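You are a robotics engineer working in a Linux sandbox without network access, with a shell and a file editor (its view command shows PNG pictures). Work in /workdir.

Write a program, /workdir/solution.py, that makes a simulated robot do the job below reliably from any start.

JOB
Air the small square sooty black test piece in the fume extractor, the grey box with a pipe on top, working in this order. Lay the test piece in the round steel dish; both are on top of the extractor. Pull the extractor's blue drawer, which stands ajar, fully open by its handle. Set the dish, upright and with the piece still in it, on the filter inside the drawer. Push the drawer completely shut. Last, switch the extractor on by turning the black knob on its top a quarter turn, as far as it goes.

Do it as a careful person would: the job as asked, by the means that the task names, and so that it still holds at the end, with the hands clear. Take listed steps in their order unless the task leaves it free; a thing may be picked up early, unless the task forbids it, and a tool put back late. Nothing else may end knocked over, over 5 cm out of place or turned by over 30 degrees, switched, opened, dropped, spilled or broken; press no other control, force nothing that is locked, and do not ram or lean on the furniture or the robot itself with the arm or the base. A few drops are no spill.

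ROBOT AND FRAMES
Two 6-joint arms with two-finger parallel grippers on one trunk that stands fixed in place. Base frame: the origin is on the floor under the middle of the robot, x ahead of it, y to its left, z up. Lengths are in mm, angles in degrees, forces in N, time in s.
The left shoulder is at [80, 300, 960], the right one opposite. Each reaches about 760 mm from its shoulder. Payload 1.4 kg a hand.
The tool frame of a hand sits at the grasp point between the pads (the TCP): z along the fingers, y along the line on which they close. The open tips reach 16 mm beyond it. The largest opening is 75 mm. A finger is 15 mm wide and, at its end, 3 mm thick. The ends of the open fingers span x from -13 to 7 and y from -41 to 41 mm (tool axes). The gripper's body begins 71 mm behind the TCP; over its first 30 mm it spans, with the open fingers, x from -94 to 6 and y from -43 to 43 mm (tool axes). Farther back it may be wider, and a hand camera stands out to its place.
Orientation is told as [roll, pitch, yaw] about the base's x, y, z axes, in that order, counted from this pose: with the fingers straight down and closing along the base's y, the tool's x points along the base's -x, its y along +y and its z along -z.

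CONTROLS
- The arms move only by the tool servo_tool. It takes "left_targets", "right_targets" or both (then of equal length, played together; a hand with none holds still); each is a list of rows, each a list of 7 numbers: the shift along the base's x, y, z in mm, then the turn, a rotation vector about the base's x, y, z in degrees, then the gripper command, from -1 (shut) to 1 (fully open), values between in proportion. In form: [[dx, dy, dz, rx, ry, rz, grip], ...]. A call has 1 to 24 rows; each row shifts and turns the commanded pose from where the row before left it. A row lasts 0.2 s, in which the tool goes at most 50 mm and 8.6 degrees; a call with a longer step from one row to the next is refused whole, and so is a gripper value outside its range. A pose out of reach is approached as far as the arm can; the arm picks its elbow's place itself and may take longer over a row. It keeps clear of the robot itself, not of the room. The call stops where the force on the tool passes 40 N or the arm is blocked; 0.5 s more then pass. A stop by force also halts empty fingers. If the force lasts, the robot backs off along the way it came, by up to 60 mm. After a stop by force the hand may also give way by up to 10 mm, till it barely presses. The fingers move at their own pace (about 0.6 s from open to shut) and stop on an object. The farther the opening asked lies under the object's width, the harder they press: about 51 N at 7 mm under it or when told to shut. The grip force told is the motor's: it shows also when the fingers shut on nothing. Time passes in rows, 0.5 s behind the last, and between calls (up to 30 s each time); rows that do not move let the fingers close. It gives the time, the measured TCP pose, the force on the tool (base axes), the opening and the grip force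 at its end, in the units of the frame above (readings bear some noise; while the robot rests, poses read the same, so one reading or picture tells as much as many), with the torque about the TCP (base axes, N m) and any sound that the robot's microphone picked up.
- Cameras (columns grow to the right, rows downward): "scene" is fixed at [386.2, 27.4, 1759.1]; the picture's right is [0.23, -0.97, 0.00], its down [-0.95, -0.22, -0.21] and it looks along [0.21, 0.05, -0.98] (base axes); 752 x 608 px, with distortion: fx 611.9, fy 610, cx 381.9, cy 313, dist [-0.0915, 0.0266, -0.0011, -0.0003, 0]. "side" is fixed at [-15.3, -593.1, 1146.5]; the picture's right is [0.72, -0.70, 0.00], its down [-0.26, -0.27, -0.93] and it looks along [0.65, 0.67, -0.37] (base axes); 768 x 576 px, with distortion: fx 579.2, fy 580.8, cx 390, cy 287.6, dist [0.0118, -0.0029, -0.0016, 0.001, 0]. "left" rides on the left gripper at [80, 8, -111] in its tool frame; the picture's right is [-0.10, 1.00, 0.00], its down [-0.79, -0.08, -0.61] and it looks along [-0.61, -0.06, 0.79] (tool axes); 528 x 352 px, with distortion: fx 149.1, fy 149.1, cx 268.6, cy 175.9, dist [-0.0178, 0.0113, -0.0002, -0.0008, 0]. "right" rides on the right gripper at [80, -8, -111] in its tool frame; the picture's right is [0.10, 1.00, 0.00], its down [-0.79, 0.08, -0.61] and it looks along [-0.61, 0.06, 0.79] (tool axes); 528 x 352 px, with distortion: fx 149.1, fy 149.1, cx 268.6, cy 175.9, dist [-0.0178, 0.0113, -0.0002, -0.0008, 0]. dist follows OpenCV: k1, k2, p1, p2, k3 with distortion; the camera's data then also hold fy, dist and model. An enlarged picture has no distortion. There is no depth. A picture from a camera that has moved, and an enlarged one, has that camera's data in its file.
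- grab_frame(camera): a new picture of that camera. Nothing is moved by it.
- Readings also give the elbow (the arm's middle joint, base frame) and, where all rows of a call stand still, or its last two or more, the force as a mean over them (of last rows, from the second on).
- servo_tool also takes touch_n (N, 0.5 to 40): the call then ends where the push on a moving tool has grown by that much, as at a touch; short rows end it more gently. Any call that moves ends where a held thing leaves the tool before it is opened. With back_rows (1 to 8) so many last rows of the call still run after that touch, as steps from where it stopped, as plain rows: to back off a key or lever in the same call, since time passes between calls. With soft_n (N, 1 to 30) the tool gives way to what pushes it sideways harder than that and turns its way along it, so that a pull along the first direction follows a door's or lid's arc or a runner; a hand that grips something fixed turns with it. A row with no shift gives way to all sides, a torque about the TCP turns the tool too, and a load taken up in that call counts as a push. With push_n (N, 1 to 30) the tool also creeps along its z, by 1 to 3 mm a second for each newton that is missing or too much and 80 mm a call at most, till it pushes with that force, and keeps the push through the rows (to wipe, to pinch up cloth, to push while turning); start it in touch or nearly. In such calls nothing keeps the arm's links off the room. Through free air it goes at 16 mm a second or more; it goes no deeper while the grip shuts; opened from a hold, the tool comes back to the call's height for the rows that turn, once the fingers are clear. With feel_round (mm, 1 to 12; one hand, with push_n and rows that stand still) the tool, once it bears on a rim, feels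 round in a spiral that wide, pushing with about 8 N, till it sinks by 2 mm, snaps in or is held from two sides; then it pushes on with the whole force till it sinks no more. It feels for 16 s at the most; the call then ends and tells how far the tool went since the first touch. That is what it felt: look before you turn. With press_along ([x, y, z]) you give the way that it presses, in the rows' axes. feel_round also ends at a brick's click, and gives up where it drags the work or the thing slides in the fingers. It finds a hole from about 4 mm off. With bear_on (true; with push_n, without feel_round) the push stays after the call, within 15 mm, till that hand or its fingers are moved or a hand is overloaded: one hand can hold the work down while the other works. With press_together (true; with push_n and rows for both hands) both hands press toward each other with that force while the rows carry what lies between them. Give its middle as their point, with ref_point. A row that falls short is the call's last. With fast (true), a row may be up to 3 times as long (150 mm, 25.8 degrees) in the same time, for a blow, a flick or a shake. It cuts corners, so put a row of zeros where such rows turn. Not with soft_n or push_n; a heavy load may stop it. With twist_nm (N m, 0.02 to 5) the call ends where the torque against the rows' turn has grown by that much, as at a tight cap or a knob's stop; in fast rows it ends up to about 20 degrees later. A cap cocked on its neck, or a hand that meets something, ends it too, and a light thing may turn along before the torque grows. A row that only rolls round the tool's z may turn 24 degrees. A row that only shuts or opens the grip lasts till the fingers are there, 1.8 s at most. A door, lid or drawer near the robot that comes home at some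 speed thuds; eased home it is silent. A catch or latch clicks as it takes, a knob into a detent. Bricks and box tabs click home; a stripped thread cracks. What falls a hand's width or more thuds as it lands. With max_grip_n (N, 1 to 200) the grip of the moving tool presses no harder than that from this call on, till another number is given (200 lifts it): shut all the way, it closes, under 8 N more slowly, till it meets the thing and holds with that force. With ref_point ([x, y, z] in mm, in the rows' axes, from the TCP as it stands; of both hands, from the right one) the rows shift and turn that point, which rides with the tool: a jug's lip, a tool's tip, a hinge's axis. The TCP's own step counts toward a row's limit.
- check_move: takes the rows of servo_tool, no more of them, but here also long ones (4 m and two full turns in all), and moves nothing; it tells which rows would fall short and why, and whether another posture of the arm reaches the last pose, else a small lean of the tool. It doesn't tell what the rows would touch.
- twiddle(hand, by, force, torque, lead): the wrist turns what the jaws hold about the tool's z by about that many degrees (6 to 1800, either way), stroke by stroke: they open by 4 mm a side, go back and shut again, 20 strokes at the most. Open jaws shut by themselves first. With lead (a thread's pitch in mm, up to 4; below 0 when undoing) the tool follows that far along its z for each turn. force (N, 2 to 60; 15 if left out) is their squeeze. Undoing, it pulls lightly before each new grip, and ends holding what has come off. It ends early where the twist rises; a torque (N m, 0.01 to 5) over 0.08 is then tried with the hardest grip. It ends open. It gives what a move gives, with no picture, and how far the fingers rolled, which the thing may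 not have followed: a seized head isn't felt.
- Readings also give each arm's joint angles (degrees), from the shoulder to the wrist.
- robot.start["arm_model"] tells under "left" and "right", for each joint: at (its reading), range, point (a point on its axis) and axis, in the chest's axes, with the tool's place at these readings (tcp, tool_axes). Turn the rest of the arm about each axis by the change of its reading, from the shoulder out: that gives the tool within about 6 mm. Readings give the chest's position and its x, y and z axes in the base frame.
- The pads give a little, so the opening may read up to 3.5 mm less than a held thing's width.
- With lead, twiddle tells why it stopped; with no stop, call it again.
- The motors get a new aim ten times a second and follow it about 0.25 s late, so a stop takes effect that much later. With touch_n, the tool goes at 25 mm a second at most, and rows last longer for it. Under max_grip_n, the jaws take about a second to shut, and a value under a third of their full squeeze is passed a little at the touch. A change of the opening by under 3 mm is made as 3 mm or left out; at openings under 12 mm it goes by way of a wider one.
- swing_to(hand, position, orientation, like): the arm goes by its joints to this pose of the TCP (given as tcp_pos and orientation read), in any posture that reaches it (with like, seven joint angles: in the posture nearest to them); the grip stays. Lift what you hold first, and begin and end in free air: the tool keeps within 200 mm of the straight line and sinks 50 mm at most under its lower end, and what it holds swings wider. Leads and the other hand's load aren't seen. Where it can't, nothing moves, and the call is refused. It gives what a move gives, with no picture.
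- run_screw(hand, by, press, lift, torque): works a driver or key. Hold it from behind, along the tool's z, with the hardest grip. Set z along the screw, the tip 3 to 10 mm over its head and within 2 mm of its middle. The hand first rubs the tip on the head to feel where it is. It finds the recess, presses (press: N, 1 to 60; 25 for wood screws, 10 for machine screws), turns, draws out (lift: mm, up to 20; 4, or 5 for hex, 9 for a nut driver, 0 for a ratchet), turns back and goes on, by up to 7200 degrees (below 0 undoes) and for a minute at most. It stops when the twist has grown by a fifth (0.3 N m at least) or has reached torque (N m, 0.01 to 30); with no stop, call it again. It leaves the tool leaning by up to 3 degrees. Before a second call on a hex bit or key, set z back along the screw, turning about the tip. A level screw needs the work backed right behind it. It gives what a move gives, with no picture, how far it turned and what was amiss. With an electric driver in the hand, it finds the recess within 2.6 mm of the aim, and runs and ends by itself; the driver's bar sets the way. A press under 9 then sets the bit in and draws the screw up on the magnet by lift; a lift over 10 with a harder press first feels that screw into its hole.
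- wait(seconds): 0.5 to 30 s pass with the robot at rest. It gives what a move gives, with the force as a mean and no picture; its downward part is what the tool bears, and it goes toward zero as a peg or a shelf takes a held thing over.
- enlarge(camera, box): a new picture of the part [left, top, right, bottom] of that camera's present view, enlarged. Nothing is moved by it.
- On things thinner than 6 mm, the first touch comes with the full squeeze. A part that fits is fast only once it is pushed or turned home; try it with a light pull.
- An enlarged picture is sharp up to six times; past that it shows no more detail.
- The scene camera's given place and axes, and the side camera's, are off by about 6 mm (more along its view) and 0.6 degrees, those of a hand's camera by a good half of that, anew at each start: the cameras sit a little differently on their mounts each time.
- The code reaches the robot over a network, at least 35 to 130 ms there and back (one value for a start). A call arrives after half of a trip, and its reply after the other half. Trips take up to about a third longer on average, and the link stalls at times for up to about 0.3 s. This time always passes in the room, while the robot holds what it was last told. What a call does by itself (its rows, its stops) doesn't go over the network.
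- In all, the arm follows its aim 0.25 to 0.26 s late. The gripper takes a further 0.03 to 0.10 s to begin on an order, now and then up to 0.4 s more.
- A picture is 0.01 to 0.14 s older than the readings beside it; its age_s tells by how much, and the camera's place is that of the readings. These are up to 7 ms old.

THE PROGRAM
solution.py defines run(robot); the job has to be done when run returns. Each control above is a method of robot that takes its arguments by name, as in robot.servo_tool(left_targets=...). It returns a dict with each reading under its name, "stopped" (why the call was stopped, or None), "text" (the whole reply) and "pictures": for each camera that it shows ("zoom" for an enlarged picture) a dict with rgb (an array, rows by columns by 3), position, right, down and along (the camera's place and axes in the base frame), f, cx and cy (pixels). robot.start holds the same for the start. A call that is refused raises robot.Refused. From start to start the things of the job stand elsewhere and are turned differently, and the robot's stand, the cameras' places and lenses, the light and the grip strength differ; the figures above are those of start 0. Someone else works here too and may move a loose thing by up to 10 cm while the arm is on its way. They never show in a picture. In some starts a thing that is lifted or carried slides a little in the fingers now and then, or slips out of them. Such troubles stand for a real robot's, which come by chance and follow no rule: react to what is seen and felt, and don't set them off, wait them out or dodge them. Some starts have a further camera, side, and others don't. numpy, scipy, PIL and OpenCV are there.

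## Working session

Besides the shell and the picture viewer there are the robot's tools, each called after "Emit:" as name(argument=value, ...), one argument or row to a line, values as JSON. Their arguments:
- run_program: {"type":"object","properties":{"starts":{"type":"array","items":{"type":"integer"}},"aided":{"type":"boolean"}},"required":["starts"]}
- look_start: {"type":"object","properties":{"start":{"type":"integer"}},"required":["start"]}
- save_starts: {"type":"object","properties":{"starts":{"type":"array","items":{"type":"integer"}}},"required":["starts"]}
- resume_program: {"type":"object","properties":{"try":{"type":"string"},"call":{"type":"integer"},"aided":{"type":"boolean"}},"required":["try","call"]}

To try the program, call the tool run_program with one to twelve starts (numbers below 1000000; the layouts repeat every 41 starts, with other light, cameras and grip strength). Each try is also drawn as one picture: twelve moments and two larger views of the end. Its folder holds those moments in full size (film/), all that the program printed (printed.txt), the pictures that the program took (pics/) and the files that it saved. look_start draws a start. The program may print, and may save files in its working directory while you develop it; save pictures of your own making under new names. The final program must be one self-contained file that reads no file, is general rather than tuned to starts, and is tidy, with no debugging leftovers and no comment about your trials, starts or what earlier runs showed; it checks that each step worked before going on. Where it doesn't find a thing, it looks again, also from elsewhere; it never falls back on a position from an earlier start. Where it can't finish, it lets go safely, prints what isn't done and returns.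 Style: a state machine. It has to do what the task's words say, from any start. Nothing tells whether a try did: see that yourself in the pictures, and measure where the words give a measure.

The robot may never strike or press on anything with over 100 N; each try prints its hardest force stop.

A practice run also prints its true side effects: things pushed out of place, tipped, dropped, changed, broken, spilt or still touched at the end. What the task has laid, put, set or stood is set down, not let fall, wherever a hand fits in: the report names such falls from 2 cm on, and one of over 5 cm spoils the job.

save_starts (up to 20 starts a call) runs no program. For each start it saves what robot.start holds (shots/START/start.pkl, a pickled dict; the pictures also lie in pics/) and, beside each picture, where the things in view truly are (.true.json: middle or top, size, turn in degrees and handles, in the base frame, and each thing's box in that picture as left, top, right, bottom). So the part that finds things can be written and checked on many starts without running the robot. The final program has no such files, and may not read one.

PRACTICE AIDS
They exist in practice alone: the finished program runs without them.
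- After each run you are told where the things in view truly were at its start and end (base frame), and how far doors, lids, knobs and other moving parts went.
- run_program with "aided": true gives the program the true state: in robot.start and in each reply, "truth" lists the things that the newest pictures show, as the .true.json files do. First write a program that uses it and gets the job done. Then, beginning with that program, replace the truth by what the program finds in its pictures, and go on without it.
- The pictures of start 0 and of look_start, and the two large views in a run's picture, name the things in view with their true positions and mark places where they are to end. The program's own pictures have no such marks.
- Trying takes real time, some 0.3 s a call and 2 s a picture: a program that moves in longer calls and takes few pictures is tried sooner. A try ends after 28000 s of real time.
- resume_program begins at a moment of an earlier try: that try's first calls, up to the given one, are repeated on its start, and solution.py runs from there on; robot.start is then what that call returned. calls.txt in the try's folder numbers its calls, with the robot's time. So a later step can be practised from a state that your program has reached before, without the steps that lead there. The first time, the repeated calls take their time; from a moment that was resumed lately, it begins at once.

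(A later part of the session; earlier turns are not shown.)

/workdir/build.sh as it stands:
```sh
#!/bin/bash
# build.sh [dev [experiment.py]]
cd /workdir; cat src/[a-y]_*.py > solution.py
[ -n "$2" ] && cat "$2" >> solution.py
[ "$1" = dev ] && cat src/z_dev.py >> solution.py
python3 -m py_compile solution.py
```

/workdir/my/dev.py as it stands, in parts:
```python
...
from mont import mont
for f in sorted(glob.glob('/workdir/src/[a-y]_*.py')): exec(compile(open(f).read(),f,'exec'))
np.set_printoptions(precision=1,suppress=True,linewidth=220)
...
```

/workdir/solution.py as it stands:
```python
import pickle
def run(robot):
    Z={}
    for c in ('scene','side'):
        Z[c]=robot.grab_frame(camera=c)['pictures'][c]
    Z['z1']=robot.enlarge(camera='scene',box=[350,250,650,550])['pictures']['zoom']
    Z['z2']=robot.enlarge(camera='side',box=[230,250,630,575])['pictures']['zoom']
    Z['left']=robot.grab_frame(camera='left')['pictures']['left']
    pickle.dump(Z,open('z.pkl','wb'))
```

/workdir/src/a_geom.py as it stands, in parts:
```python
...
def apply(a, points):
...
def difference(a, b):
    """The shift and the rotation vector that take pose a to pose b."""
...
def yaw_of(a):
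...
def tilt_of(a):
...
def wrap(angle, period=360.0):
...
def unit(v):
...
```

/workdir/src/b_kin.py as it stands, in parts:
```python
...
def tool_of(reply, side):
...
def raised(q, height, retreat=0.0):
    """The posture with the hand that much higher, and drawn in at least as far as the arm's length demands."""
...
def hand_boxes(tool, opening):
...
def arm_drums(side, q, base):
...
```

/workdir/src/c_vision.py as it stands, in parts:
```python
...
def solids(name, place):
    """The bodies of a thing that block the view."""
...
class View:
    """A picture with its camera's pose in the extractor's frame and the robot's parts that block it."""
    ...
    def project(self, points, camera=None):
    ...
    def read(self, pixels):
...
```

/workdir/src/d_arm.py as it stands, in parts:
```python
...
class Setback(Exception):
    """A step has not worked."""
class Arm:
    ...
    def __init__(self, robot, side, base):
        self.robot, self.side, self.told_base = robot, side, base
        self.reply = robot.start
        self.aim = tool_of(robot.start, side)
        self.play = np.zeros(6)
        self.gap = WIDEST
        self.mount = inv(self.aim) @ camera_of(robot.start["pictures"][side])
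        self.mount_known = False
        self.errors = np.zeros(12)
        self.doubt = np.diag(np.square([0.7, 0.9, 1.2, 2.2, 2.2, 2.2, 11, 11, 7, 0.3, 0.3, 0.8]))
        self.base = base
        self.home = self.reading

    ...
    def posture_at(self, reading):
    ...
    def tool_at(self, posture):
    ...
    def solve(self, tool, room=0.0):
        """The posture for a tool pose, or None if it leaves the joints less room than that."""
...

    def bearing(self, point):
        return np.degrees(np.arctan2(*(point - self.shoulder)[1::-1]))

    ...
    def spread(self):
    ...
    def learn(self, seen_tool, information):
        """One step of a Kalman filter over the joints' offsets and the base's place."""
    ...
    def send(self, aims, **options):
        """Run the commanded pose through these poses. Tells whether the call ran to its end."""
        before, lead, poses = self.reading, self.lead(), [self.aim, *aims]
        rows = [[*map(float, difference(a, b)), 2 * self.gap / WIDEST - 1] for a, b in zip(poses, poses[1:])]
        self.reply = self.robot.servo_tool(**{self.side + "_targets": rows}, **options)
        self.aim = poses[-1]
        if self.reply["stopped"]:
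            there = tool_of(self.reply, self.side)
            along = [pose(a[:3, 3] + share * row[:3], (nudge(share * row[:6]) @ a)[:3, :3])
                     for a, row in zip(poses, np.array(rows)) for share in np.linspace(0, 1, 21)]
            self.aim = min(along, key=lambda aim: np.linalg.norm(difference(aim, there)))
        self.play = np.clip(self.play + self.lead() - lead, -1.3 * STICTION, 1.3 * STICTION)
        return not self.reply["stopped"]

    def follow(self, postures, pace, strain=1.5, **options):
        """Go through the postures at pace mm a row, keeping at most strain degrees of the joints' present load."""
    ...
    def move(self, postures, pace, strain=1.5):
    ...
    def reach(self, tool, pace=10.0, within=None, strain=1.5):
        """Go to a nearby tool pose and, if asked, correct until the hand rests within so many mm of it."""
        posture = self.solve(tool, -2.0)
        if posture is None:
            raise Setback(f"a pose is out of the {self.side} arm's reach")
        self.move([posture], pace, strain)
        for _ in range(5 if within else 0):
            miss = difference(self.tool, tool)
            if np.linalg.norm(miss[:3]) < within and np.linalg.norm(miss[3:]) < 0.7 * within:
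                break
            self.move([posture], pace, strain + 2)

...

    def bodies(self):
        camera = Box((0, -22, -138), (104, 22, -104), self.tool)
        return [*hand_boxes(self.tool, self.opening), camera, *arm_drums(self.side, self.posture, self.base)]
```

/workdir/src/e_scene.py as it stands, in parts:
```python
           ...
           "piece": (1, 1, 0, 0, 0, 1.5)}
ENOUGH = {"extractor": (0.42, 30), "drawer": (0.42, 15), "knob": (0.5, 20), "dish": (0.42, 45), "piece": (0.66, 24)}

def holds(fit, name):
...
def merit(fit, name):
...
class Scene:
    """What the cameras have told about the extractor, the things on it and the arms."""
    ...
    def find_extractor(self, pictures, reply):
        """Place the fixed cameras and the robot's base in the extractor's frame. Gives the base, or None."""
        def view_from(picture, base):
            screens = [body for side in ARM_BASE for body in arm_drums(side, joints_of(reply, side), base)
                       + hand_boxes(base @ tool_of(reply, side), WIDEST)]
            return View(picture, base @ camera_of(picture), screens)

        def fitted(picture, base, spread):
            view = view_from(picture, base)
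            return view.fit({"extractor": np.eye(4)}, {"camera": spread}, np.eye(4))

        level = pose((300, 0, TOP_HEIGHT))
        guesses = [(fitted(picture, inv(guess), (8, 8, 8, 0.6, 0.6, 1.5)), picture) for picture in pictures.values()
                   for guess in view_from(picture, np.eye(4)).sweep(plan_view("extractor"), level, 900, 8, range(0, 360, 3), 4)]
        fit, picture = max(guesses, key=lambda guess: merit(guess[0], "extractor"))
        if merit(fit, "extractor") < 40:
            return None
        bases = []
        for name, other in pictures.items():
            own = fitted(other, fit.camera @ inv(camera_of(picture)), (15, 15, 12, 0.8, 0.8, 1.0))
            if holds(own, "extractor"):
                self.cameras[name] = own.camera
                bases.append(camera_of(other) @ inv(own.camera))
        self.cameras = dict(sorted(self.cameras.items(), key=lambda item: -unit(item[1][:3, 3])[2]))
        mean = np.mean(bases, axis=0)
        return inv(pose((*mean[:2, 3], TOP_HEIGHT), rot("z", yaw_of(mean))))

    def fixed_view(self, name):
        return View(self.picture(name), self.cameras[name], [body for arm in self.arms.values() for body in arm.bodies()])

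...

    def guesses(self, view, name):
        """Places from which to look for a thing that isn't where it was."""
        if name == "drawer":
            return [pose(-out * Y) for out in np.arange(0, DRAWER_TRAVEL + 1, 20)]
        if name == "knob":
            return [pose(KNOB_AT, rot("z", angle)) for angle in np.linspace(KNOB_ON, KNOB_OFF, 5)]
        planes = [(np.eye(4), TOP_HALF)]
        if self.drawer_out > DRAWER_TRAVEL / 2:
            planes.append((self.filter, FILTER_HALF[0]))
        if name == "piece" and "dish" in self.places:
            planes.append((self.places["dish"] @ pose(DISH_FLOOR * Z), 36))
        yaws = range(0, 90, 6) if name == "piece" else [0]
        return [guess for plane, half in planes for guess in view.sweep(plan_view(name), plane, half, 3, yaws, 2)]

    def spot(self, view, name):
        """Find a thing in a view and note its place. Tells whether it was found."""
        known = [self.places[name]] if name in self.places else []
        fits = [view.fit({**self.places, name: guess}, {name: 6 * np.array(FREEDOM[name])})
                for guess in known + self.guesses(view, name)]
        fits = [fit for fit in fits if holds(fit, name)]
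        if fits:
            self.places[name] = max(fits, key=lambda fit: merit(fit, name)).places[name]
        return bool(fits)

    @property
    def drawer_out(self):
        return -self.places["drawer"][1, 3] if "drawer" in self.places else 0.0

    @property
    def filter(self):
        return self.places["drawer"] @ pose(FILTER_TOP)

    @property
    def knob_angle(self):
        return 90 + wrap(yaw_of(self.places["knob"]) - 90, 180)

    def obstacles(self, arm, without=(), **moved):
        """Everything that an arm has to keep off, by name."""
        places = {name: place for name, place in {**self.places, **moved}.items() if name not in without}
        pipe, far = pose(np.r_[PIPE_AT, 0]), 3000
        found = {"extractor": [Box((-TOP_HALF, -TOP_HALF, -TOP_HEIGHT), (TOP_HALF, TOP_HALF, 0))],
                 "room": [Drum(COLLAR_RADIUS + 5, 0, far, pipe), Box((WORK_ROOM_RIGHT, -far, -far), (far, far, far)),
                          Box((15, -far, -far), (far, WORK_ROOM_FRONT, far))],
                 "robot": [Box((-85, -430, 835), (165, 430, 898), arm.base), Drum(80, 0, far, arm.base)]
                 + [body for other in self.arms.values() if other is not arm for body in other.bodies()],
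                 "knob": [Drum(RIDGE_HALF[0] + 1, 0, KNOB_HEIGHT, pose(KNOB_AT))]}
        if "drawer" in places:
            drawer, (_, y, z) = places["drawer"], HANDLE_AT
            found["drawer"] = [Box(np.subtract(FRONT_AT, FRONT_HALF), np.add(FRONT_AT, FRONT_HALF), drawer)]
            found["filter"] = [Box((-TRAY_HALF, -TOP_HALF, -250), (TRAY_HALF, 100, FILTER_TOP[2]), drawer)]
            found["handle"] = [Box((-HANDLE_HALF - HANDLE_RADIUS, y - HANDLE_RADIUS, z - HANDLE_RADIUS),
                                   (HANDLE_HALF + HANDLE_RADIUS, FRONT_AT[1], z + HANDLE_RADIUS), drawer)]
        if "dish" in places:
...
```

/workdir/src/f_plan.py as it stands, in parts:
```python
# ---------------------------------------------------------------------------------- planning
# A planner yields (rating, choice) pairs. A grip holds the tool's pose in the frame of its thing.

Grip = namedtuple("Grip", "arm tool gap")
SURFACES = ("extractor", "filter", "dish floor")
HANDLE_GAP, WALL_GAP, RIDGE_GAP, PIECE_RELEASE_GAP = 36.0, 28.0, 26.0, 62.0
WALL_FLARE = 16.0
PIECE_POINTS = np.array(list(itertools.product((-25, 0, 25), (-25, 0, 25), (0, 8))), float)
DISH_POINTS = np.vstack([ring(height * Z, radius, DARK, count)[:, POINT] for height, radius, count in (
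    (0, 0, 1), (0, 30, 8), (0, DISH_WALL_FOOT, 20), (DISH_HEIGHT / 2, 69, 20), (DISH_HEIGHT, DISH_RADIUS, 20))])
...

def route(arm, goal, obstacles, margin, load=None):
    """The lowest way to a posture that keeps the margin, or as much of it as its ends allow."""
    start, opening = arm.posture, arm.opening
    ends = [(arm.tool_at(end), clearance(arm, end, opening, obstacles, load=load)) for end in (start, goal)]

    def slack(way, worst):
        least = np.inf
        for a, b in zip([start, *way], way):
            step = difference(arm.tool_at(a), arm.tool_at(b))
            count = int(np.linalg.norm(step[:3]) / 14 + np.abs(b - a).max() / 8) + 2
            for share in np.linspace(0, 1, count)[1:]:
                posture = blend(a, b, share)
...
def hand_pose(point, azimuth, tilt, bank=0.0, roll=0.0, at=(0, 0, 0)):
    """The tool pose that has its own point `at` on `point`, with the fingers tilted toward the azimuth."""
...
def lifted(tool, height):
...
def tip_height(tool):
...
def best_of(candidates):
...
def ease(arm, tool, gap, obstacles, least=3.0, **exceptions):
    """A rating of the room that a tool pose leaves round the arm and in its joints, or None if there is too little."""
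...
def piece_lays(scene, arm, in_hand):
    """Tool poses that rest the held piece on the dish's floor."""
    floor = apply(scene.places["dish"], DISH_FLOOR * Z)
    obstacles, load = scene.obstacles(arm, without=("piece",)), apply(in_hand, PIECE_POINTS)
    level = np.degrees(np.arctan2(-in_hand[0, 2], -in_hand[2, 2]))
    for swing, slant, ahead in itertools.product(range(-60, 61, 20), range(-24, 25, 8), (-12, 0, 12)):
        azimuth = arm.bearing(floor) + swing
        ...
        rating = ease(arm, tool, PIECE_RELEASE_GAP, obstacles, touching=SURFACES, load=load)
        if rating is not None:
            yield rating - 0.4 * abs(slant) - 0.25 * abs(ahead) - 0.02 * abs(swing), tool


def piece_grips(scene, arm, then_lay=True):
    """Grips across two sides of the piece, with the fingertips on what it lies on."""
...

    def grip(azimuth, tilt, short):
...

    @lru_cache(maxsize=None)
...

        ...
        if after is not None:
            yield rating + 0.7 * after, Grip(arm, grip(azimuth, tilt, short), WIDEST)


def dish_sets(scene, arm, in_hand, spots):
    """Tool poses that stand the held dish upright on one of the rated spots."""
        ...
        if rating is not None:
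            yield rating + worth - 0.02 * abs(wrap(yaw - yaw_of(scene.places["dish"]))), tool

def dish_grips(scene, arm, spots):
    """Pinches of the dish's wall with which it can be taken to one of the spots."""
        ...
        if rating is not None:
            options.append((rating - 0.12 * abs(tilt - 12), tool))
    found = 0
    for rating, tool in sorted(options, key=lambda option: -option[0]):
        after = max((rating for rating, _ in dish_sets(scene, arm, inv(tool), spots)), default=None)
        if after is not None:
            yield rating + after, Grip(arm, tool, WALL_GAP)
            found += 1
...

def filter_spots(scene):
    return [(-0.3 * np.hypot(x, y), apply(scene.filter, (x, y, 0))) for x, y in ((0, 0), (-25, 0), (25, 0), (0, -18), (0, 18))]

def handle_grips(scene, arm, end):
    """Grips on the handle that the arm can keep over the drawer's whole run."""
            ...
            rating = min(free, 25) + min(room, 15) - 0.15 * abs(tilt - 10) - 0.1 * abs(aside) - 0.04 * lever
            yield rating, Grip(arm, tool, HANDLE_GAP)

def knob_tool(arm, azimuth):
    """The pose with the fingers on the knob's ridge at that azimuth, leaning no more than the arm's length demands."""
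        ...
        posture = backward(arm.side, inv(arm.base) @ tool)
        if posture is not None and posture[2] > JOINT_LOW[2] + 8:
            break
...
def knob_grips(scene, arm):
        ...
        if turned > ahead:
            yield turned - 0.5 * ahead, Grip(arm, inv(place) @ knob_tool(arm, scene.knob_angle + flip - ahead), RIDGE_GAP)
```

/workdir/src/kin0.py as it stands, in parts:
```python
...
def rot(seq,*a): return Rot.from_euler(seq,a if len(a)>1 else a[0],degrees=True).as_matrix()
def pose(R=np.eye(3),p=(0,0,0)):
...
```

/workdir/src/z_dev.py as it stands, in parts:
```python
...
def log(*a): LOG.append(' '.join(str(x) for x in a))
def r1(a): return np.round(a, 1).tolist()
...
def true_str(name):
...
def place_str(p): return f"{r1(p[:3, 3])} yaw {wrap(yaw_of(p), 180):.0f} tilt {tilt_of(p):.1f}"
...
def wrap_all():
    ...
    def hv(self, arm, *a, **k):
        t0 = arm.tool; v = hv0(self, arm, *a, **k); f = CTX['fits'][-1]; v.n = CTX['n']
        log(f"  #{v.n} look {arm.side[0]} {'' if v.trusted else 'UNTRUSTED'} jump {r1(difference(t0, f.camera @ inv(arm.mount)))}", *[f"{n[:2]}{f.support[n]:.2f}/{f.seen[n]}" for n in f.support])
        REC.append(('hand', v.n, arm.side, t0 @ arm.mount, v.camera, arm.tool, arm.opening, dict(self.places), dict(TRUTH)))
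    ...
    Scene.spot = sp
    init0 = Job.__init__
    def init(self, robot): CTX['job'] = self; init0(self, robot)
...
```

```bash
cd /workdir && mv src/kin0.py my/kin0_old.py; cat > my/ed.py <<'E'
def sub(f,a,b,n=1):
    f='/workdir/src/'+f+'.py'; s=open(f).read(); assert a in s,(f,a); open(f,'w').write(s.replace(a,b) if n==0 else s.replace(a,b,n))
def between(f,a,b,new):
    "replace from the start of a up to the start of b (None: the end)"
    f='/workdir/src/'+f+'.py'; s=open(f).read(); i=s.index(a); j=len(s) if b is None else s.index(b,i+1); open(f,'w').write(s[:i]+new+s[j:])
E
cd my && python3 - <<'E'
from ed import *
# ---- arm
sub('d_arm','''        self.gap = WIDEST
''','''        self.gap = WIDEST
        self.load = {}
''')
sub('d_arm','''    def bearing(self, point):''','''    def toward(self, tool):
        """The posture for a tool pose that is drawn toward the shoulder as far as need be."""
        inward = unit((self.shoulder - tool[:3, 3]) * (1, 1, 0))
        for distance in range(0, 60, 2):
            posture = self.solve(pose(distance * inward) @ tool, -2.0)
            if posture is not None:
                return posture
        raise Setback(f"a pose is out of the {self.side} arm's reach")

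    def bearing(self, point):''')
sub('d_arm','''        posture = self.solve(tool, -2.0)
        if posture is None:
            raise Setback(f"a pose is out of the {self.side} arm's reach")
        self.move([posture], pace, strain)
        for _ in range(5 if within else 0):
            miss = difference(self.tool, tool)
''','''        posture = self.toward(tool)
        self.move([posture], pace, strain)
        for _ in range(5 if within else 0):
            miss = difference(self.tool, self.tool_at(posture))
''')
sub('d_arm','''        if self.reply["stopped"]:
            there = tool_of(self.reply, self.side)
''','''        there = tool_of(self.reply, self.side)
        if "now the measured one" in (self.reply["stopped"] or ""):
            self.aim = there
        elif self.reply["stopped"]:
''')
between('d_arm','    def bodies(self):',None,'''    def hand_bodies(self, tool):
        return hand_boxes(tool, self.opening) + [body for name, held in self.load.items() for body in solids(name, tool @ held)]

    def bodies(self):
        camera = Box((0, -22, -138), (104, 22, -104), self.tool)
        return [*self.hand_bodies(self.tool), camera, *arm_drums(self.side, self.posture, self.base)]


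''')
# ---- scene
between('e_scene','    def fixed_view(','    def guesses(','''    def fixed_view(self, camera, name):
        """An enlarged picture of the region in which a thing can be."""
        if name == "knob":
            region = [(middle - 45, middle + 45) for middle in KNOB_AT]
        else:
            front = HANDLE_AT[1] - (DRAWER_TRAVEL if name == "drawer" else self.drawer_out)
            region = [(-TOP_HALF, TOP_HALF), (front, -150 if name == "drawer" else TOP_HALF), (FILTER_TOP[2], DISH_HEIGHT)]
        whole = self.cameras[camera]
        pixels = np.clip(whole.project(list(itertools.product(*region))), 0, whole.size - 1).astype(int)
        if np.ptp(pixels, axis=0).min() < 30:
            picture = self.picture(camera)
        else:
            picture = self.robot.enlarge(camera=camera, box=[*pixels.min(0).tolist(), *pixels.max(0).tolist()])["pictures"]["zoom"]
        return View(picture, whole.camera, [body for arm in self.arms.values() for body in arm.bodies()])

    def hand_view(self, arm):
        """A picture from the hand. It tells the arm where it truly is, and how its load sits in the fingers."""
        picture = self.picture(arm.side)
        if not arm.mount_known and arm.opening > WIDEST - 1:
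            fit = View(picture, arm.mount).fit({"fingers": np.eye(4)}, {"camera": (3, 3, 4.5, 0.3, 0.3, 0.3)})
            if fit.support["fingers"] > 0.5:
                arm.mount, arm.mount_known = fit.camera, True
        if arm.load:
            self.check_load(arm, View(picture, arm.mount, hand_boxes(np.eye(4), arm.opening)))
        others = [body for other in self.arms.values() if other is not arm for body in other.bodies()]
        spreads = {name: 1.5 * np.array(FREEDOM[name]) for name in self.places if name in FREEDOM}
        view = View(picture, arm.tool @ arm.mount, arm.hand_bodies(arm.tool) + others)
        fit = view.fit(self.places, {"camera": arm.spread(), **spreads}, arm.tool)
        if holds(fit, "extractor"):
            tool = fit.camera @ inv(arm.mount)
            arm.learn(tool, fit.information)
            view.camera, view.screens = fit.camera, arm.hand_bodies(tool) + others
        return view

    @staticmethod
    def check_load(arm, view):
        name, held = next(iter(arm.load.items()))
        fits = [view.fit({name: held}, {name: scale * np.array(SLIP[name])}) for scale in (1, 3)]
        fit = max(fits, key=lambda fit: merit(fit, name))
        if holds(fit, name):
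            arm.load = {each: fit.places[name] @ inv(held) @ place for each, place in arm.load.items()}

''')
sub('e_scene','''ENOUGH =''','''SLIP = {"dish": (4, 4, 5, 3, 3, 0), "piece": (3, 0.7, 3, 1, 4, 1)}
ENOUGH =''')
sub('e_scene','''                self.cameras[name] = own.camera
''','''                self.cameras[name] = View(other, own.camera)
''')
sub('e_scene','-unit(item[1][:3, 3])[2]','-unit(item[1].camera[:3, 3])[2]')
between('e_scene','    def spot(','    @property','''    def spot(self, view, name):
        """Find a thing in a view and note its place. Tells whether it was found."""
        def fits_from(guesses):
            fits = [view.fit({**self.places, name: guess}, {name: 6 * np.array(FREEDOM[name])}) for guess in guesses]
            return [fit for fit in fits if holds(fit, name)]

        fits = fits_from([self.places[name]] if name in self.places else [])
        if not fits or name in ("drawer", "knob"):
            fits += fits_from(self.guesses(view, name))
        if fits:
            self.places[name] = max(fits, key=lambda fit: merit(fit, name)).places[name]
        return bool(fits)

    def take(self, arm, *names):
        arm.load = {name: inv(arm.tool) @ self.places.pop(name) for name in names}

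    def leave(self, arm):
        """Note the arm's load as standing level on what lies under it."""
        for name, held in arm.load.items():
            place = arm.tool @ held
            x, y = place[:2, 3]
            height = FILTER_TOP[2] if y < -TOP_HALF else 0.0
            if name == "piece" and np.hypot(*(self.places["dish"][:2, 3] - (x, y))) < DISH_RADIUS:
                height += DISH_FLOOR
            self.places[name] = pose((x, y, height), rot("z", yaw_of(place)))
        arm.load = {}

    @property
    def piece_in_dish(self):
        x, y, z = self.places["piece"][:3, 3] - self.places["dish"][:3, 3]
        return np.hypot(x, y) < DISH_FLOOR_RADIUS and -5 < z < DISH_HEIGHT

    @property
    def dish_on_filter(self):
        x, y, z = np.abs(self.places["dish"][:3, 3] - self.filter[:3, 3])
        return x < FILTER_HALF[0] - DISH_RADIUS and y < FILTER_HALF[1] - DISH_RADIUS and z < 5

''')
# ---- plan
sub('f_plan','"arm tool gap")','"arm tool gap away")')
sub('f_plan',"A grip holds the tool's pose in the frame of its thing.","A grip holds the tool's pose and the way to leave it,\n# both in the frame of its thing.")
sub('f_plan','Grip(arm, grip(azimuth, tilt, short), WIDEST)','Grip(arm, grip(azimuth, tilt, short), WIDEST, Z)')
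sub('f_plan','options.append((rating - 0.12 * abs(tilt - 12), tool))','options.append((rating - 0.12 * abs(tilt - 12), Grip(arm, tool, WALL_GAP, upward)))')
sub('f_plan','''    for rating, tool in sorted(options, key=lambda option: -option[0]):
        after = max((rating for rating, _ in dish_sets(scene, arm, inv(tool), spots)), default=None)
        if after is not None:
            yield rating + after, Grip(arm, tool, WALL_GAP)''','''    for rating, grip in sorted(options, key=lambda option: -option[0]):
        after = max((rating for rating, _ in dish_sets(scene, arm, inv(grip.tool), spots)), default=None)
        if after is not None:
            yield rating + after, grip''')
sub('f_plan','''            yield rating + worth - 0.02 * abs(wrap(yaw - yaw_of(scene.places["dish"]))), tool''','''            yield rating + worth - 0.01 * abs(arm.solve(tool)[5]), tool''')
sub('f_plan','Grip(arm, tool, HANDLE_GAP)','Grip(arm, tool, HANDLE_GAP, -tool[:3, 2])')
sub('f_plan','JOINT_LOW[2] + 8','JOINT_LOW[2] + 5')
sub('f_plan','''            yield turned - 0.5 * ahead, Grip(arm, inv(place) @ knob_tool(arm, scene.knob_angle + flip - ahead), RIDGE_GAP)
''','''            tool = knob_tool(arm, scene.knob_angle + flip - ahead)
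            yield turned - 0.5 * ahead - (180 - tilt_of(tool)), Grip(arm, inv(place) @ tool, RIDGE_GAP, Z)
''')
sub('f_plan','''def route(arm, goal, obstacles, margin, load=None):
    """The lowest way to a posture that keeps the margin, or as much of it as its ends allow."""
    start, opening = arm.posture, arm.opening
''','''def route(arm, goal, obstacles, margin):
    """The lowest way to a posture that keeps the margin, or as much of it as its ends allow."""
    start, opening = arm.posture, arm.opening
    load = np.vstack([apply(held, POINTS_OF[name]) for name, held in arm.load.items()]) if arm.load else None
''')
sub('f_plan','''def dish_sets(''','''def piece_drags(scene, arm):
    """Ways to draw the piece nearer under a fingertip: the touch and the shift."""
    place, obstacles = scene.places["piece"], scene.obstacles(arm, without=("piece",))
    middle, bearing = place[:3, 3], arm.bearing(place[:3, 3])
    others = [body for name in ("room", "knob", "dish") for body in obstacles[name]]

    def free(point):
        return min(TOP_HALF - np.abs(point[:2]).max(), *(body.distance(point + 5 * Z) - 15 for body in others))

    shifts = []
    for swing, length in itertools.product(range(-80, 81, 10), range(20, 141, 10)):
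        shift = -length * rot("z", bearing + swing) @ X
        if all(free(point) >= min(free(middle) - 1, 40) for point in np.linspace(middle, middle + shift, 8)):
            too_far = max(np.linalg.norm((middle + shift - arm.shoulder)[:2]) - EASY_REACH, 0)
            shifts.append((min(free(middle + shift), 70) - too_far - 0.1 * length, shift))
    shift = best_of(shifts)
    if shift is None:
        return
    for swing, tilt, roll, short in itertools.product((-20, 0, 20), range(16, 77, 4), range(-60, 61, 20), (6, 14)):
        tool = hand_pose(middle + short * unit(shift), bearing + swing, tilt, roll=roll, at=TIP_CORNERS[0])
        tool = lifted(tool, middle[2] + 2 * PIECE_HALF[2] - tip_height(tool))
        ratings = [ease(arm, pose(share * shift) @ tool, 0, obstacles, 8.0, touching=SURFACES) for share in (0, 0.5, 1)]
        if None not in ratings:
            yield min(ratings) - 0.15 * tilt - 0.02 * abs(roll) - 0.03 * abs(swing) - 0.3 * short, Grip(arm, inv(place) @ tool, 0.0, Z, shift)


def dish_sets(''')
sub('f_plan','"arm tool gap away")','"arm tool gap away shift", defaults=[None])')
sub('f_plan','WALL_FLARE = 16.0\n','WALL_FLARE = 16.0\nEASY_REACH = 630.0\n')
sub('f_plan','''def handle_grips(''','''def top_spots(scene, arm):
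    """Free spots on the top for the dish, near the arm and away from the piece."""
    obstacles = scene.obstacles(arm)
    others = [body for name in ("room", "knob", "piece") for body in obstacles.get(name, ())]
    spots = []
    for x, y in itertools.product(range(-125, 126, 25), repeat=2):
        spot = np.array([x, y, 0.0])
        free = min(body.distance(spot + 5 * Z) for body in others) - DISH_RADIUS
        if free > 15:
            spots.append((0.2 * min(free, 60) - 0.2 * max(np.linalg.norm((spot - arm.shoulder)[:2]) - EASY_REACH, 0), spot))
    return sorted(spots, key=lambda pair: -pair[0])[:4]


def lookouts(scene, arm, name):
    """Postures from which the hand's camera overlooks the region of a thing."""
    target = {"drawer": pose(-scene.drawer_out * Y) @ pose(FRONT_AT), "knob": pose(KNOB_AT)}.get(name, scene.places.get(name, pose()))[:3, 3]
    obstacles = scene.obstacles(arm)
    for swing, height in ((0, 130), (35, 200), (-35, 90)):
        options = []
        for short, extra, tilt in itertools.product(range(40, 281, 40), (0, 80, 160), (-20, 0, 20)):
            azimuth = arm.bearing(target) + swing
            tool = hand_pose(target + (height + extra) * Z - short * rot("z", azimuth) @ X, azimuth, tilt)
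            if ease(arm, tool, WIDEST, obstacles, 40.0) is not None:
                options.append((-short - extra - abs(tilt), arm.solve(tool)))
        if options:
            yield best_of(options)


def handle_grips(''')
E
cat > ../src/g_job.py <<'E'
# --------------------------------------------------------------------------------------- job

class State(Enum):
    SURVEY = auto()
    TAKE_PIECE = auto()
    DRAW_PIECE_NEARER = auto()
    SHIFT_DISH = auto()
    LAY_PIECE = auto()
    OPEN_DRAWER = auto()
    TAKE_DISH = auto()
    SET_DISH = auto()
    SHUT_DRAWER = auto()
    TURN_KNOB = auto()
    FINISHED = auto()


STEPS = (("laying the test piece in the dish", State.LAY_PIECE), ("opening the drawer", State.OPEN_DRAWER),
         ("setting the dish on the filter", State.SET_DISH), ("shutting the drawer", State.SHUT_DRAWER),
         ("switching the extractor on", State.TURN_KNOB))
AFTER_SETBACK = {State.DRAW_PIECE_NEARER: State.TAKE_PIECE, State.SHIFT_DISH: State.TAKE_PIECE,
                 State.LAY_PIECE: State.TAKE_PIECE, State.SET_DISH: State.TAKE_DISH}
MOST_VISITS = 7
WIDTH_IN_HAND = {"piece": (44.0, 58.0), "dish": (0.0, 12.0), "drawer": (6.0, 20.0), "knob": (5.0, 18.0)}


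class Job:
    """The state machine. Each state's method gives the next state, or raises a Setback."""

    def __init__(self, robot):
        self.robot = robot
        self.scene = Scene(robot)
        self.contact = None

    def run(self):
        state, visits = State.SURVEY, Counter()
        while state is not State.FINISHED and visits[state] < MOST_VISITS:
            visits[state] += 1
            try:
                state = getattr(self, state.name.lower())()
            except (Setback, self.robot.Refused) as trouble:
                print(f"{state.name}: {trouble}")
                self.attempt(self.recover)
                state = AFTER_SETBACK.get(state, state)
        for arm in self.scene.arms.values():
            self.attempt(self.rest, arm)
        undone = [step for step, last in STEPS if state.value <= last.value]
        print("Not done: " + ", ".join(undone) if undone else "The job is done.")

    def attempt(self, action, *arguments):
        try:
            action(*arguments)
        except (Setback, self.robot.Refused) as trouble:
            print(f"{action.__name__}: {trouble}")

    # States

    def survey(self):
        scene, reply = self.scene, self.robot.start
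        if not scene.arms:
            base = scene.find_extractor({name: scene.picture(name) for name in reply["pictures"] if name not in ARM_BASE}, reply)
            if base is None:
                raise Setback("the extractor isn't in sight")
            scene.arms = {side: Arm(self.robot, side, base) for side in ARM_BASE}
        for arm in scene.arms.values():
            scene.hand_view(arm)
            self.rest(arm)
        self.find("drawer")
        return State.TAKE_PIECE

    def take_piece(self):
        scene = self.scene
        self.find("dish")
        self.find("piece")
        if scene.piece_in_dish:
            return State.OPEN_DRAWER
        grip = self.approach("piece", piece_grips)
        if grip is None:
            can_take = any(any(piece_grips(scene, arm, then_lay=False)) for arm in scene.arms.values())
            return State.SHIFT_DISH if can_take else State.DRAW_PIECE_NEARER
        self.touch_down(grip.arm, scene.places["piece"] @ grip.tool)
        self.close_on(grip.arm, "piece")
        across = grip.arm.tool[:3, 1]
        middle = scene.places["piece"][:3, 3]
        middle = middle + across * (across @ (grip.arm.tool[:3, 3] - middle))
        scene.places["piece"] = pose(middle, rot("z", np.degrees(np.arctan2(-across[0], across[1]))))
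        self.lift(grip.arm, "piece")
        return State.LAY_PIECE

    def draw_piece_nearer(self):
        scene = self.scene
        grip = self.approach("piece", piece_drags)
        if grip is None:
            return State.SHIFT_DISH
        arm, tool = grip.arm, scene.places["piece"] @ grip.tool
        self.touch_down(arm, tool)
        tool = lifted(tool, arm.tool[2, 3] - tool[2, 3])
        arm.reach(lifted(tool, -8), pace=4.0, strain=6.0)
        arm.move([arm.toward(pose(share * grip.shift) @ tool) for share in np.linspace(0, 1, 6)[1:]], 8.0, strain=6.0)
        scene.places["piece"] = pose(grip.shift) @ scene.places["piece"]
        self.let_go()
        return State.TAKE_PIECE

    def shift_dish(self):
        grip = self.pick_dish_up(top_spots)
        self.put_dish_down(grip.arm, top_spots)
        return State.TAKE_PIECE

    def lay_piece(self):
        scene, arm = self.scene, self.contact.arm
        for _ in range(4):
            tool = best_of(piece_lays(scene, arm, arm.load["piece"]))
            if tool is None:
                raise Setback("the piece can't be brought into the dish")
            dish = scene.places["dish"]
            self.travel(arm, arm.toward(lifted(tool, DISH_HEIGHT - DISH_FLOOR + 16)))
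            self.find("dish", arm)
            moved = scene.places["dish"][:3, 3] - dish[:3, 3]
            if np.linalg.norm(moved) < 6:
                break
        else:
            raise Setback("the dish doesn't stay in place")
        self.touch_down(arm, pose(moved) @ tool)
        self.let_go(PIECE_RELEASE_GAP)
        self.rest(arm)
        self.find("dish")
        self.find("piece")
        return State.OPEN_DRAWER if scene.piece_in_dish else State.TAKE_PIECE

    def open_drawer(self):
        self.slide_drawer(DRAWER_TRAVEL)
        return State.TAKE_DISH

    def take_dish(self):
        self.find("dish")
        self.find("piece")
        if not self.scene.piece_in_dish:
            return State.TAKE_PIECE
        self.pick_dish_up(filter_spots, "piece")
        return State.SET_DISH

    def set_dish(self):
        scene = self.scene
        self.put_dish_down(self.contact.arm, filter_spots)
        self.find("dish")
        self.find("piece")
        return State.SHUT_DRAWER if scene.dish_on_filter and scene.piece_in_dish else State.TAKE_DISH

    def shut_drawer(self):
        for name in ("dish", "piece"):
            self.scene.places.pop(name, None)
        self.slide_drawer(0.0)
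        return State.TURN_KNOB

    def turn_knob(self):
        scene = self.scene
        self.find("knob")
        grip = self.approach("knob", knob_grips)
        if grip is None:
            raise Setback("no arm can turn the knob")
        arm, tool = grip.arm, scene.places["knob"] @ grip.tool
        arm.reach(tool, pace=6.0, within=2.0)
        self.close_on(arm, "knob", 25.0)
        begin = yaw_of(tool) + 180
        left = wrap(begin - 90, 180) + 90 - KNOB_ON
        for turn in np.arange(10, left + 20, 10):
            arm.reach(knob_tool(arm, begin - turn), pace=12.0)
        self.let_go()
        self.find("knob", arm)
        self.rest(arm)
        self.find("knob")
        if scene.knob_angle > KNOB_ON + 8:
            raise Setback("the knob isn't at its stop")
        return State.FINISHED

    # Looking

    def views(self, name, near):
        """Views in which to look for a thing: those at hand first, then from elsewhere."""
        scene = self.scene
        if near:
            yield scene.hand_view(near)
        for camera in scene.cameras:
            yield scene.fixed_view(camera, name)
        if near:
            return
        for arm in scene.arms.values():
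            self.rest(arm)
        for camera in scene.cameras:
            yield scene.fixed_view(camera, name)
        for arm in scene.arms.values():
            for posture in lookouts(scene, arm, name):
                self.travel(arm, posture)
                yield scene.hand_view(arm)
            self.rest(arm)

    def find(self, name, near=None):
        if not any(self.scene.spot(view, name) for view in self.views(name, near)):
            raise Setback(f"the {name} isn't in sight")

    # Moving

    def travel(self, arm, goal):
        way = route(arm, goal, self.scene.obstacles(arm), 16.0 if arm.load else 25.0)
        if way is None:
            raise Setback(f"the {arm.side} arm has no clear way")
        arm.move(way, 16.0 if arm.load else 30.0)

    def rest(self, arm):
        goal = arm.posture_at(raised(arm.home, 100, 90))
        if np.abs(goal - arm.posture).max() > 4:
            self.travel(arm, goal)

    def approach(self, name, planner):
        """Bring a hand up to a thing, planning anew whenever it is seen elsewhere. Gives the grip, if there is one."""
        scene = self.scene
        for _ in range(5):
            grip = best_of(option for arm in scene.arms.values() for option in planner(scene, arm))
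            if grip is None:
                return None
            arm, planned = grip.arm, scene.places[name]
            away = planned[:3, :3] @ grip.away
            for other in scene.arms.values():
                if other is not arm:
                    self.rest(other)
            if arm.gap != grip.gap:
                arm.grip(grip.gap)
            for distance in (70, 32):
                self.travel(arm, arm.toward(pose(distance * away) @ scene.places[name] @ grip.tool))
                self.find(name, arm)
                if np.linalg.norm(difference(planned, scene.places[name])) > 8 or arm.solve(scene.places[name] @ grip.tool, -2.0) is None:
                    break
            else:
                self.contact = grip._replace(away=away)
                arm.reach(pose(28 * away) @ scene.places[name] @ grip.tool, within=2.5)
                return grip
        raise Setback(f"the {name} doesn't stay in place")

    def touch_down(self, arm, tool):
        """Lower the hand until it bears on something, at about that pose."""
        arm.reach(lifted(tool, 10), pace=8.0, within=2.5)
        arm.reach(tool, pace=5.0, strain=4.0)
        for _ in range(6):
            height = arm.tool[2, 3]
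            arm.reach(lifted(tool, height - tool[2, 3] - 4), pace=4.0, strain=4.0)
            if height - arm.tool[2, 3] < 1.5 and arm.tool[2, 3] < tool[2, 3] + 4 or arm.tool[2, 3] < tool[2, 3] - 8:
                break

    def close_on(self, arm, name, force=200.0):
        arm.grip(0.0, force)
        self.check_hold(arm, name)

    @staticmethod
    def check_hold(arm, name):
        least, most = WIDTH_IN_HAND[name]
        if not least <= arm.opening <= most:
            raise Setback(f"the fingers don't hold the {name}")

    def lift(self, arm, name, *inside):
        self.scene.take(arm, name, *inside)
        self.contact = self.contact._replace(tool=arm.tool)
        arm.reach(lifted(arm.tool, 22), pace=6.0, within=4.0, strain=0.0)
        self.check_hold(arm, name)
        self.scene.hand_view(arm)

    def let_go(self, gap=None):
        """Ease the arm's pressure, open the fingers and back off."""
        (arm, _, usual, away, _), self.contact = self.contact, None
        arm.follow([arm.posture], 5.0, strain=0.0)
        if arm.gap != (gap or usual):
            arm.grip(gap or usual)
        self.scene.leave(arm)
        tool = arm.tool
        arm.move([arm.toward(pose(distance * away) @ tool) for distance in (15, 30, 55)], 10.0, strain=0.0)

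    def recover(self):
        """After a setback, put back what is still held and get clear."""
        if self.contact:
            self.let_go()

    # Parts of states

    def pick_dish_up(self, spots, *inside):
        grip = self.approach("dish", lambda scene, arm: dish_grips(scene, arm, spots(scene, arm)))
        if grip is None:
            raise Setback("no arm can take the dish")
        grip.arm.reach(self.scene.places["dish"] @ grip.tool, pace=6.0, within=2.0)
        self.close_on(grip.arm, "dish")
        self.lift(grip.arm, "dish", *inside)
        return grip

    def put_dish_down(self, arm, spots):
        scene = self.scene
        for height in (50, 20):
            tool = best_of(dish_sets(scene, arm, arm.load["dish"], spots(scene, arm)))
            if tool is None:
                raise Setback("the dish can't be brought to its place")
            place = tool @ arm.load["dish"]
            self.travel(arm, arm.toward(lifted(tool, height)))
            scene.hand_view(arm)
        self.touch_down(arm, place @ inv(arm.load["dish"]))
        outward = unit((arm.tool[:3, 3] - place[:3, 3]) * (1, 1, 0))
        self.contact = self.contact._replace(away=Z + np.tan(np.radians(WALL_FLARE)) * outward)
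        self.let_go()
        self.rest(arm)

    def slide_drawer(self, end):
        """Take the drawer by its handle to one of its stops."""
        scene = self.scene
        self.find("drawer")
        grip = self.approach("drawer", lambda scene, arm: handle_grips(scene, arm, end))
        if grip is None:
            raise Setback("no arm can take the handle")
        arm, sign = grip.arm, 1 if end else -1

        def out():
            return grip.tool[1, 3] - arm.tool[1, 3]

        arm.reach(scene.places["drawer"] @ grip.tool, within=3.0)
        self.close_on(arm, "drawer")
        if sign * (end - out()) > 15:
            arm.move([arm.toward(pose(-stage * Y) @ grip.tool) for stage in np.linspace(out(), end - 10 * sign, 13)[1:]], 14.0, 8.0)
        stalls = 0
        for _ in range(12):
            before = out()
            arm.reach(pose(-(before + 5 * sign) * Y) @ grip.tool, pace=4.0, strain=12.0)
            stalls = stalls + 1 if sign * (out() - before) < 2.2 else 0
            if stalls >= (2 if sign * (end - out()) < 8 else 4):
                break
        scene.places["drawer"] = pose(-out() * Y)
        self.let_go()
        self.rest(arm)
        self.find("drawer")
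        if sign * (end - scene.drawer_out) > 6:
            raise Setback(f"the drawer is {abs(end - scene.drawer_out):.0f} mm from its stop")


def run(robot):
    Job(robot).run()
E
python3 - <<'E'
from ed import *
sub('f_plan','def filter_spots(scene):','def filter_spots(scene, _arm):')
sub('f_plan','''        if rating is not None:
            options.append((rating - 0.4 * abs(skew) - 0.4 * short - 0.08 * abs(tilt - 24), side + skew, tilt, short))
    options.sort(reverse=True)
''','''        if rating is not None:
            options.append((rating - 0.4 * abs(skew) - 0.4 * short - 0.08 * abs(tilt - 24), side + skew, tilt, short))
    options = sorted((option for option in options if option[0] > 8), reverse=True)
''')
sub('z_dev',"{'' if v.trusted else 'UNTRUSTED'}","{'' if holds(f, 'extractor') else 'UNTRUSTED'}")
sub('z_dev',"    init0 = Job.__init__","""    cl0 = Scene.check_load
    def cl(arm, view):
        CTX['fits'] = []; name, held = next(iter(arm.load.items())); r = cl0(arm, view)
        log(f"  #{CTX['n']} load {name}", *[f"{f.support[name]:.2f}/{f.seen[name]} {r1(difference(np.eye(4), inv(held) @ f.places[name]))}" for f in CTX['fits']], place_str(arm.tool @ arm.load[name]), true_str(name))
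        REC.append(('load', CTX['n'], arm.side, name, held, arm.mount, arm.opening, arm.load[name], arm.tool, dict(TRUTH)))
        return r
    Scene.check_load = staticmethod(cl)
    def traced(name):
        f0 = getattr(Job, name)
        def f(self, *a, **k): print('==', name); return f0(self, *a, **k)
        f.__name__ = name; setattr(Job, name, f)
    for st in list(State)[:-1]: traced(st.name.lower())
    for n in ('touch_down', 'let_go'): traced(n)
    init0 = Job.__init__""")
E
cd .. && ./build.sh dev && wc solution.py
```

```text
 1667  9720 81102 solution.py
```

Emit:
run_program(
  starts=[4,30,22],
  aided=true,
)

```text
start 4: the program ran to its end; ended at 130 s after 70 calls; force stops 0; side effects: none; picture: runs/010_start4/film.png
truly, at the start (base frame, mm): sooty test piece middle [673.0, 221.0, 804.0], turned -91.0 degrees; steel parts dish middle [626.0, 59.0, 821.0], turned 130.0 degrees; filter drawer middle [511.0, -68.0, 607.0], slid to 60.0 (shut 0.0, open 300.0); used filter middle [587.0, 7.0, 584.0], turned -45.0 degrees; extractor switch middle [481.0, 85.0, 811.0], turned to 0.0 degrees (shut 0.0, open 90.0); fire extinguisher middle [119.0, -615.0, 809.0], turned -135.0 degrees
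truly, at the end (base frame, mm): sooty test piece middle [629.0, 55.0, 818.0], turned -113.0 degrees; steel parts dish middle [626.0, 59.0, 821.0], turned 130.0 degrees; filter drawer middle [342.0, -238.0, 607.0], slid to 300.0 (shut 0.0, open 300.0); used filter middle [417.0, -163.0, 584.0], turned -45.0 degrees; extractor switch middle [481.0, 85.0, 811.0], turned to 0.0 degrees (shut 0.0, open 90.0); fire extinguisher middle [119.0, -615.0, 809.0], turned -135.0 degrees
truly, parts that move: filter drawer slides from 0 (shut) to 300 (open) mm: 60 at the start, 59.7 to 300 on the way, 300 at the end; extractor switch turns from 0 (shut) to 90 (open) degrees: 0 at the start, 0 to 0 on the way, 0 at the end

start 30: the program ran to its end; ended at 391 s after 217 calls; force stops 0; side effects: none; picture: runs/010_start30/film.png
truly, at the start (base frame, mm): sooty test piece middle [791.0, 228.0, 804.0], turned -130.0 degrees; steel parts dish middle [640.0, 166.0, 821.0], turned 28.0 degrees; filter drawer middle [582.0, -68.0, 607.0], slid to 60.0 (shut 0.0, open 300.0); used filter middle [658.0, 7.0, 584.0], turned -45.0 degrees; extractor switch middle [552.0, 85.0, 811.0], turned to 0.0 degrees (shut 0.0, open 90.0); fire extinguisher middle [190.0, -615.0, 809.0], turned -135.0 degrees
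truly, at the end (base frame, mm): sooty test piece middle [791.0, 228.0, 804.0], turned -130.0 degrees; steel parts dish middle [651.0, 181.0, 821.0], turned -178.0 degrees; filter drawer middle [582.0, -68.0, 607.0], slid to 60.0 (shut 0.0, open 300.0); used filter middle [658.0, 7.0, 584.0], turned -45.0 degrees; extractor switch middle [552.0, 85.0, 811.0], turned to 0.0 degrees (shut 0.0, open 90.0); fire extinguisher middle [190.0, -615.0, 809.0], turned -135.0 degrees
truly, parts that move: filter drawer slides from 0 (shut) to 300 (open) mm: 60 at the start, 60 to 60 on the way, 60 at the end; extractor switch turns from 0 (shut) to 90 (open) degrees: 0 at the start, 0 to 0 on the way, 0 at the end

start 22: the program ran to its end; ended at 378 s after 166 calls; force stops 0; side effects: none; picture: runs/010_start22/film.png
truly, at the start (base frame, mm): sooty test piece middle [427.0, 693.0, 804.0], turned 90.0 degrees; steel parts dish middle [424.0, 505.0, 821.0], turned -64.0 degrees; filter drawer middle [460.0, 413.0, 607.0], slid to 60.0 (shut 0.0, open 300.0); used filter middle [460.0, 520.0, 584.0], turned 0.0 degrees; extractor switch middle [330.0, 500.0, 811.0], turned to 0.0 degrees (shut 0.0, open 90.0); fire extinguisher middle [569.0, -251.0, 809.0], turned -90.0 degrees
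truly, at the end (base frame, mm): sooty test piece middle [459.0, 277.0, 623.0], turned -7.0 degrees; steel parts dish middle [458.0, 277.0, 626.0], turned -99.0 degrees; filter drawer middle [460.0, 173.0, 607.0], slid to 300.0 (shut 0.0, open 300.0); used filter middle [460.0, 280.0, 584.0], turned 0.0 degrees; extractor switch middle [330.0, 500.0, 811.0], turned to 0.0 degrees (shut 0.0, open 90.0); fire extinguisher middle [569.0, -251.0, 809.0], turned -90.0 degrees
truly, parts that move: filter drawer slides from 0 (shut) to 300 (open) mm: 60 at the start, 60 to 300 on the way, 300 at the end; extractor switch turns from 0 (shut) to 90 (open) degrees: 0 at the start, 0 to 0 on the way, 0 at the end
```

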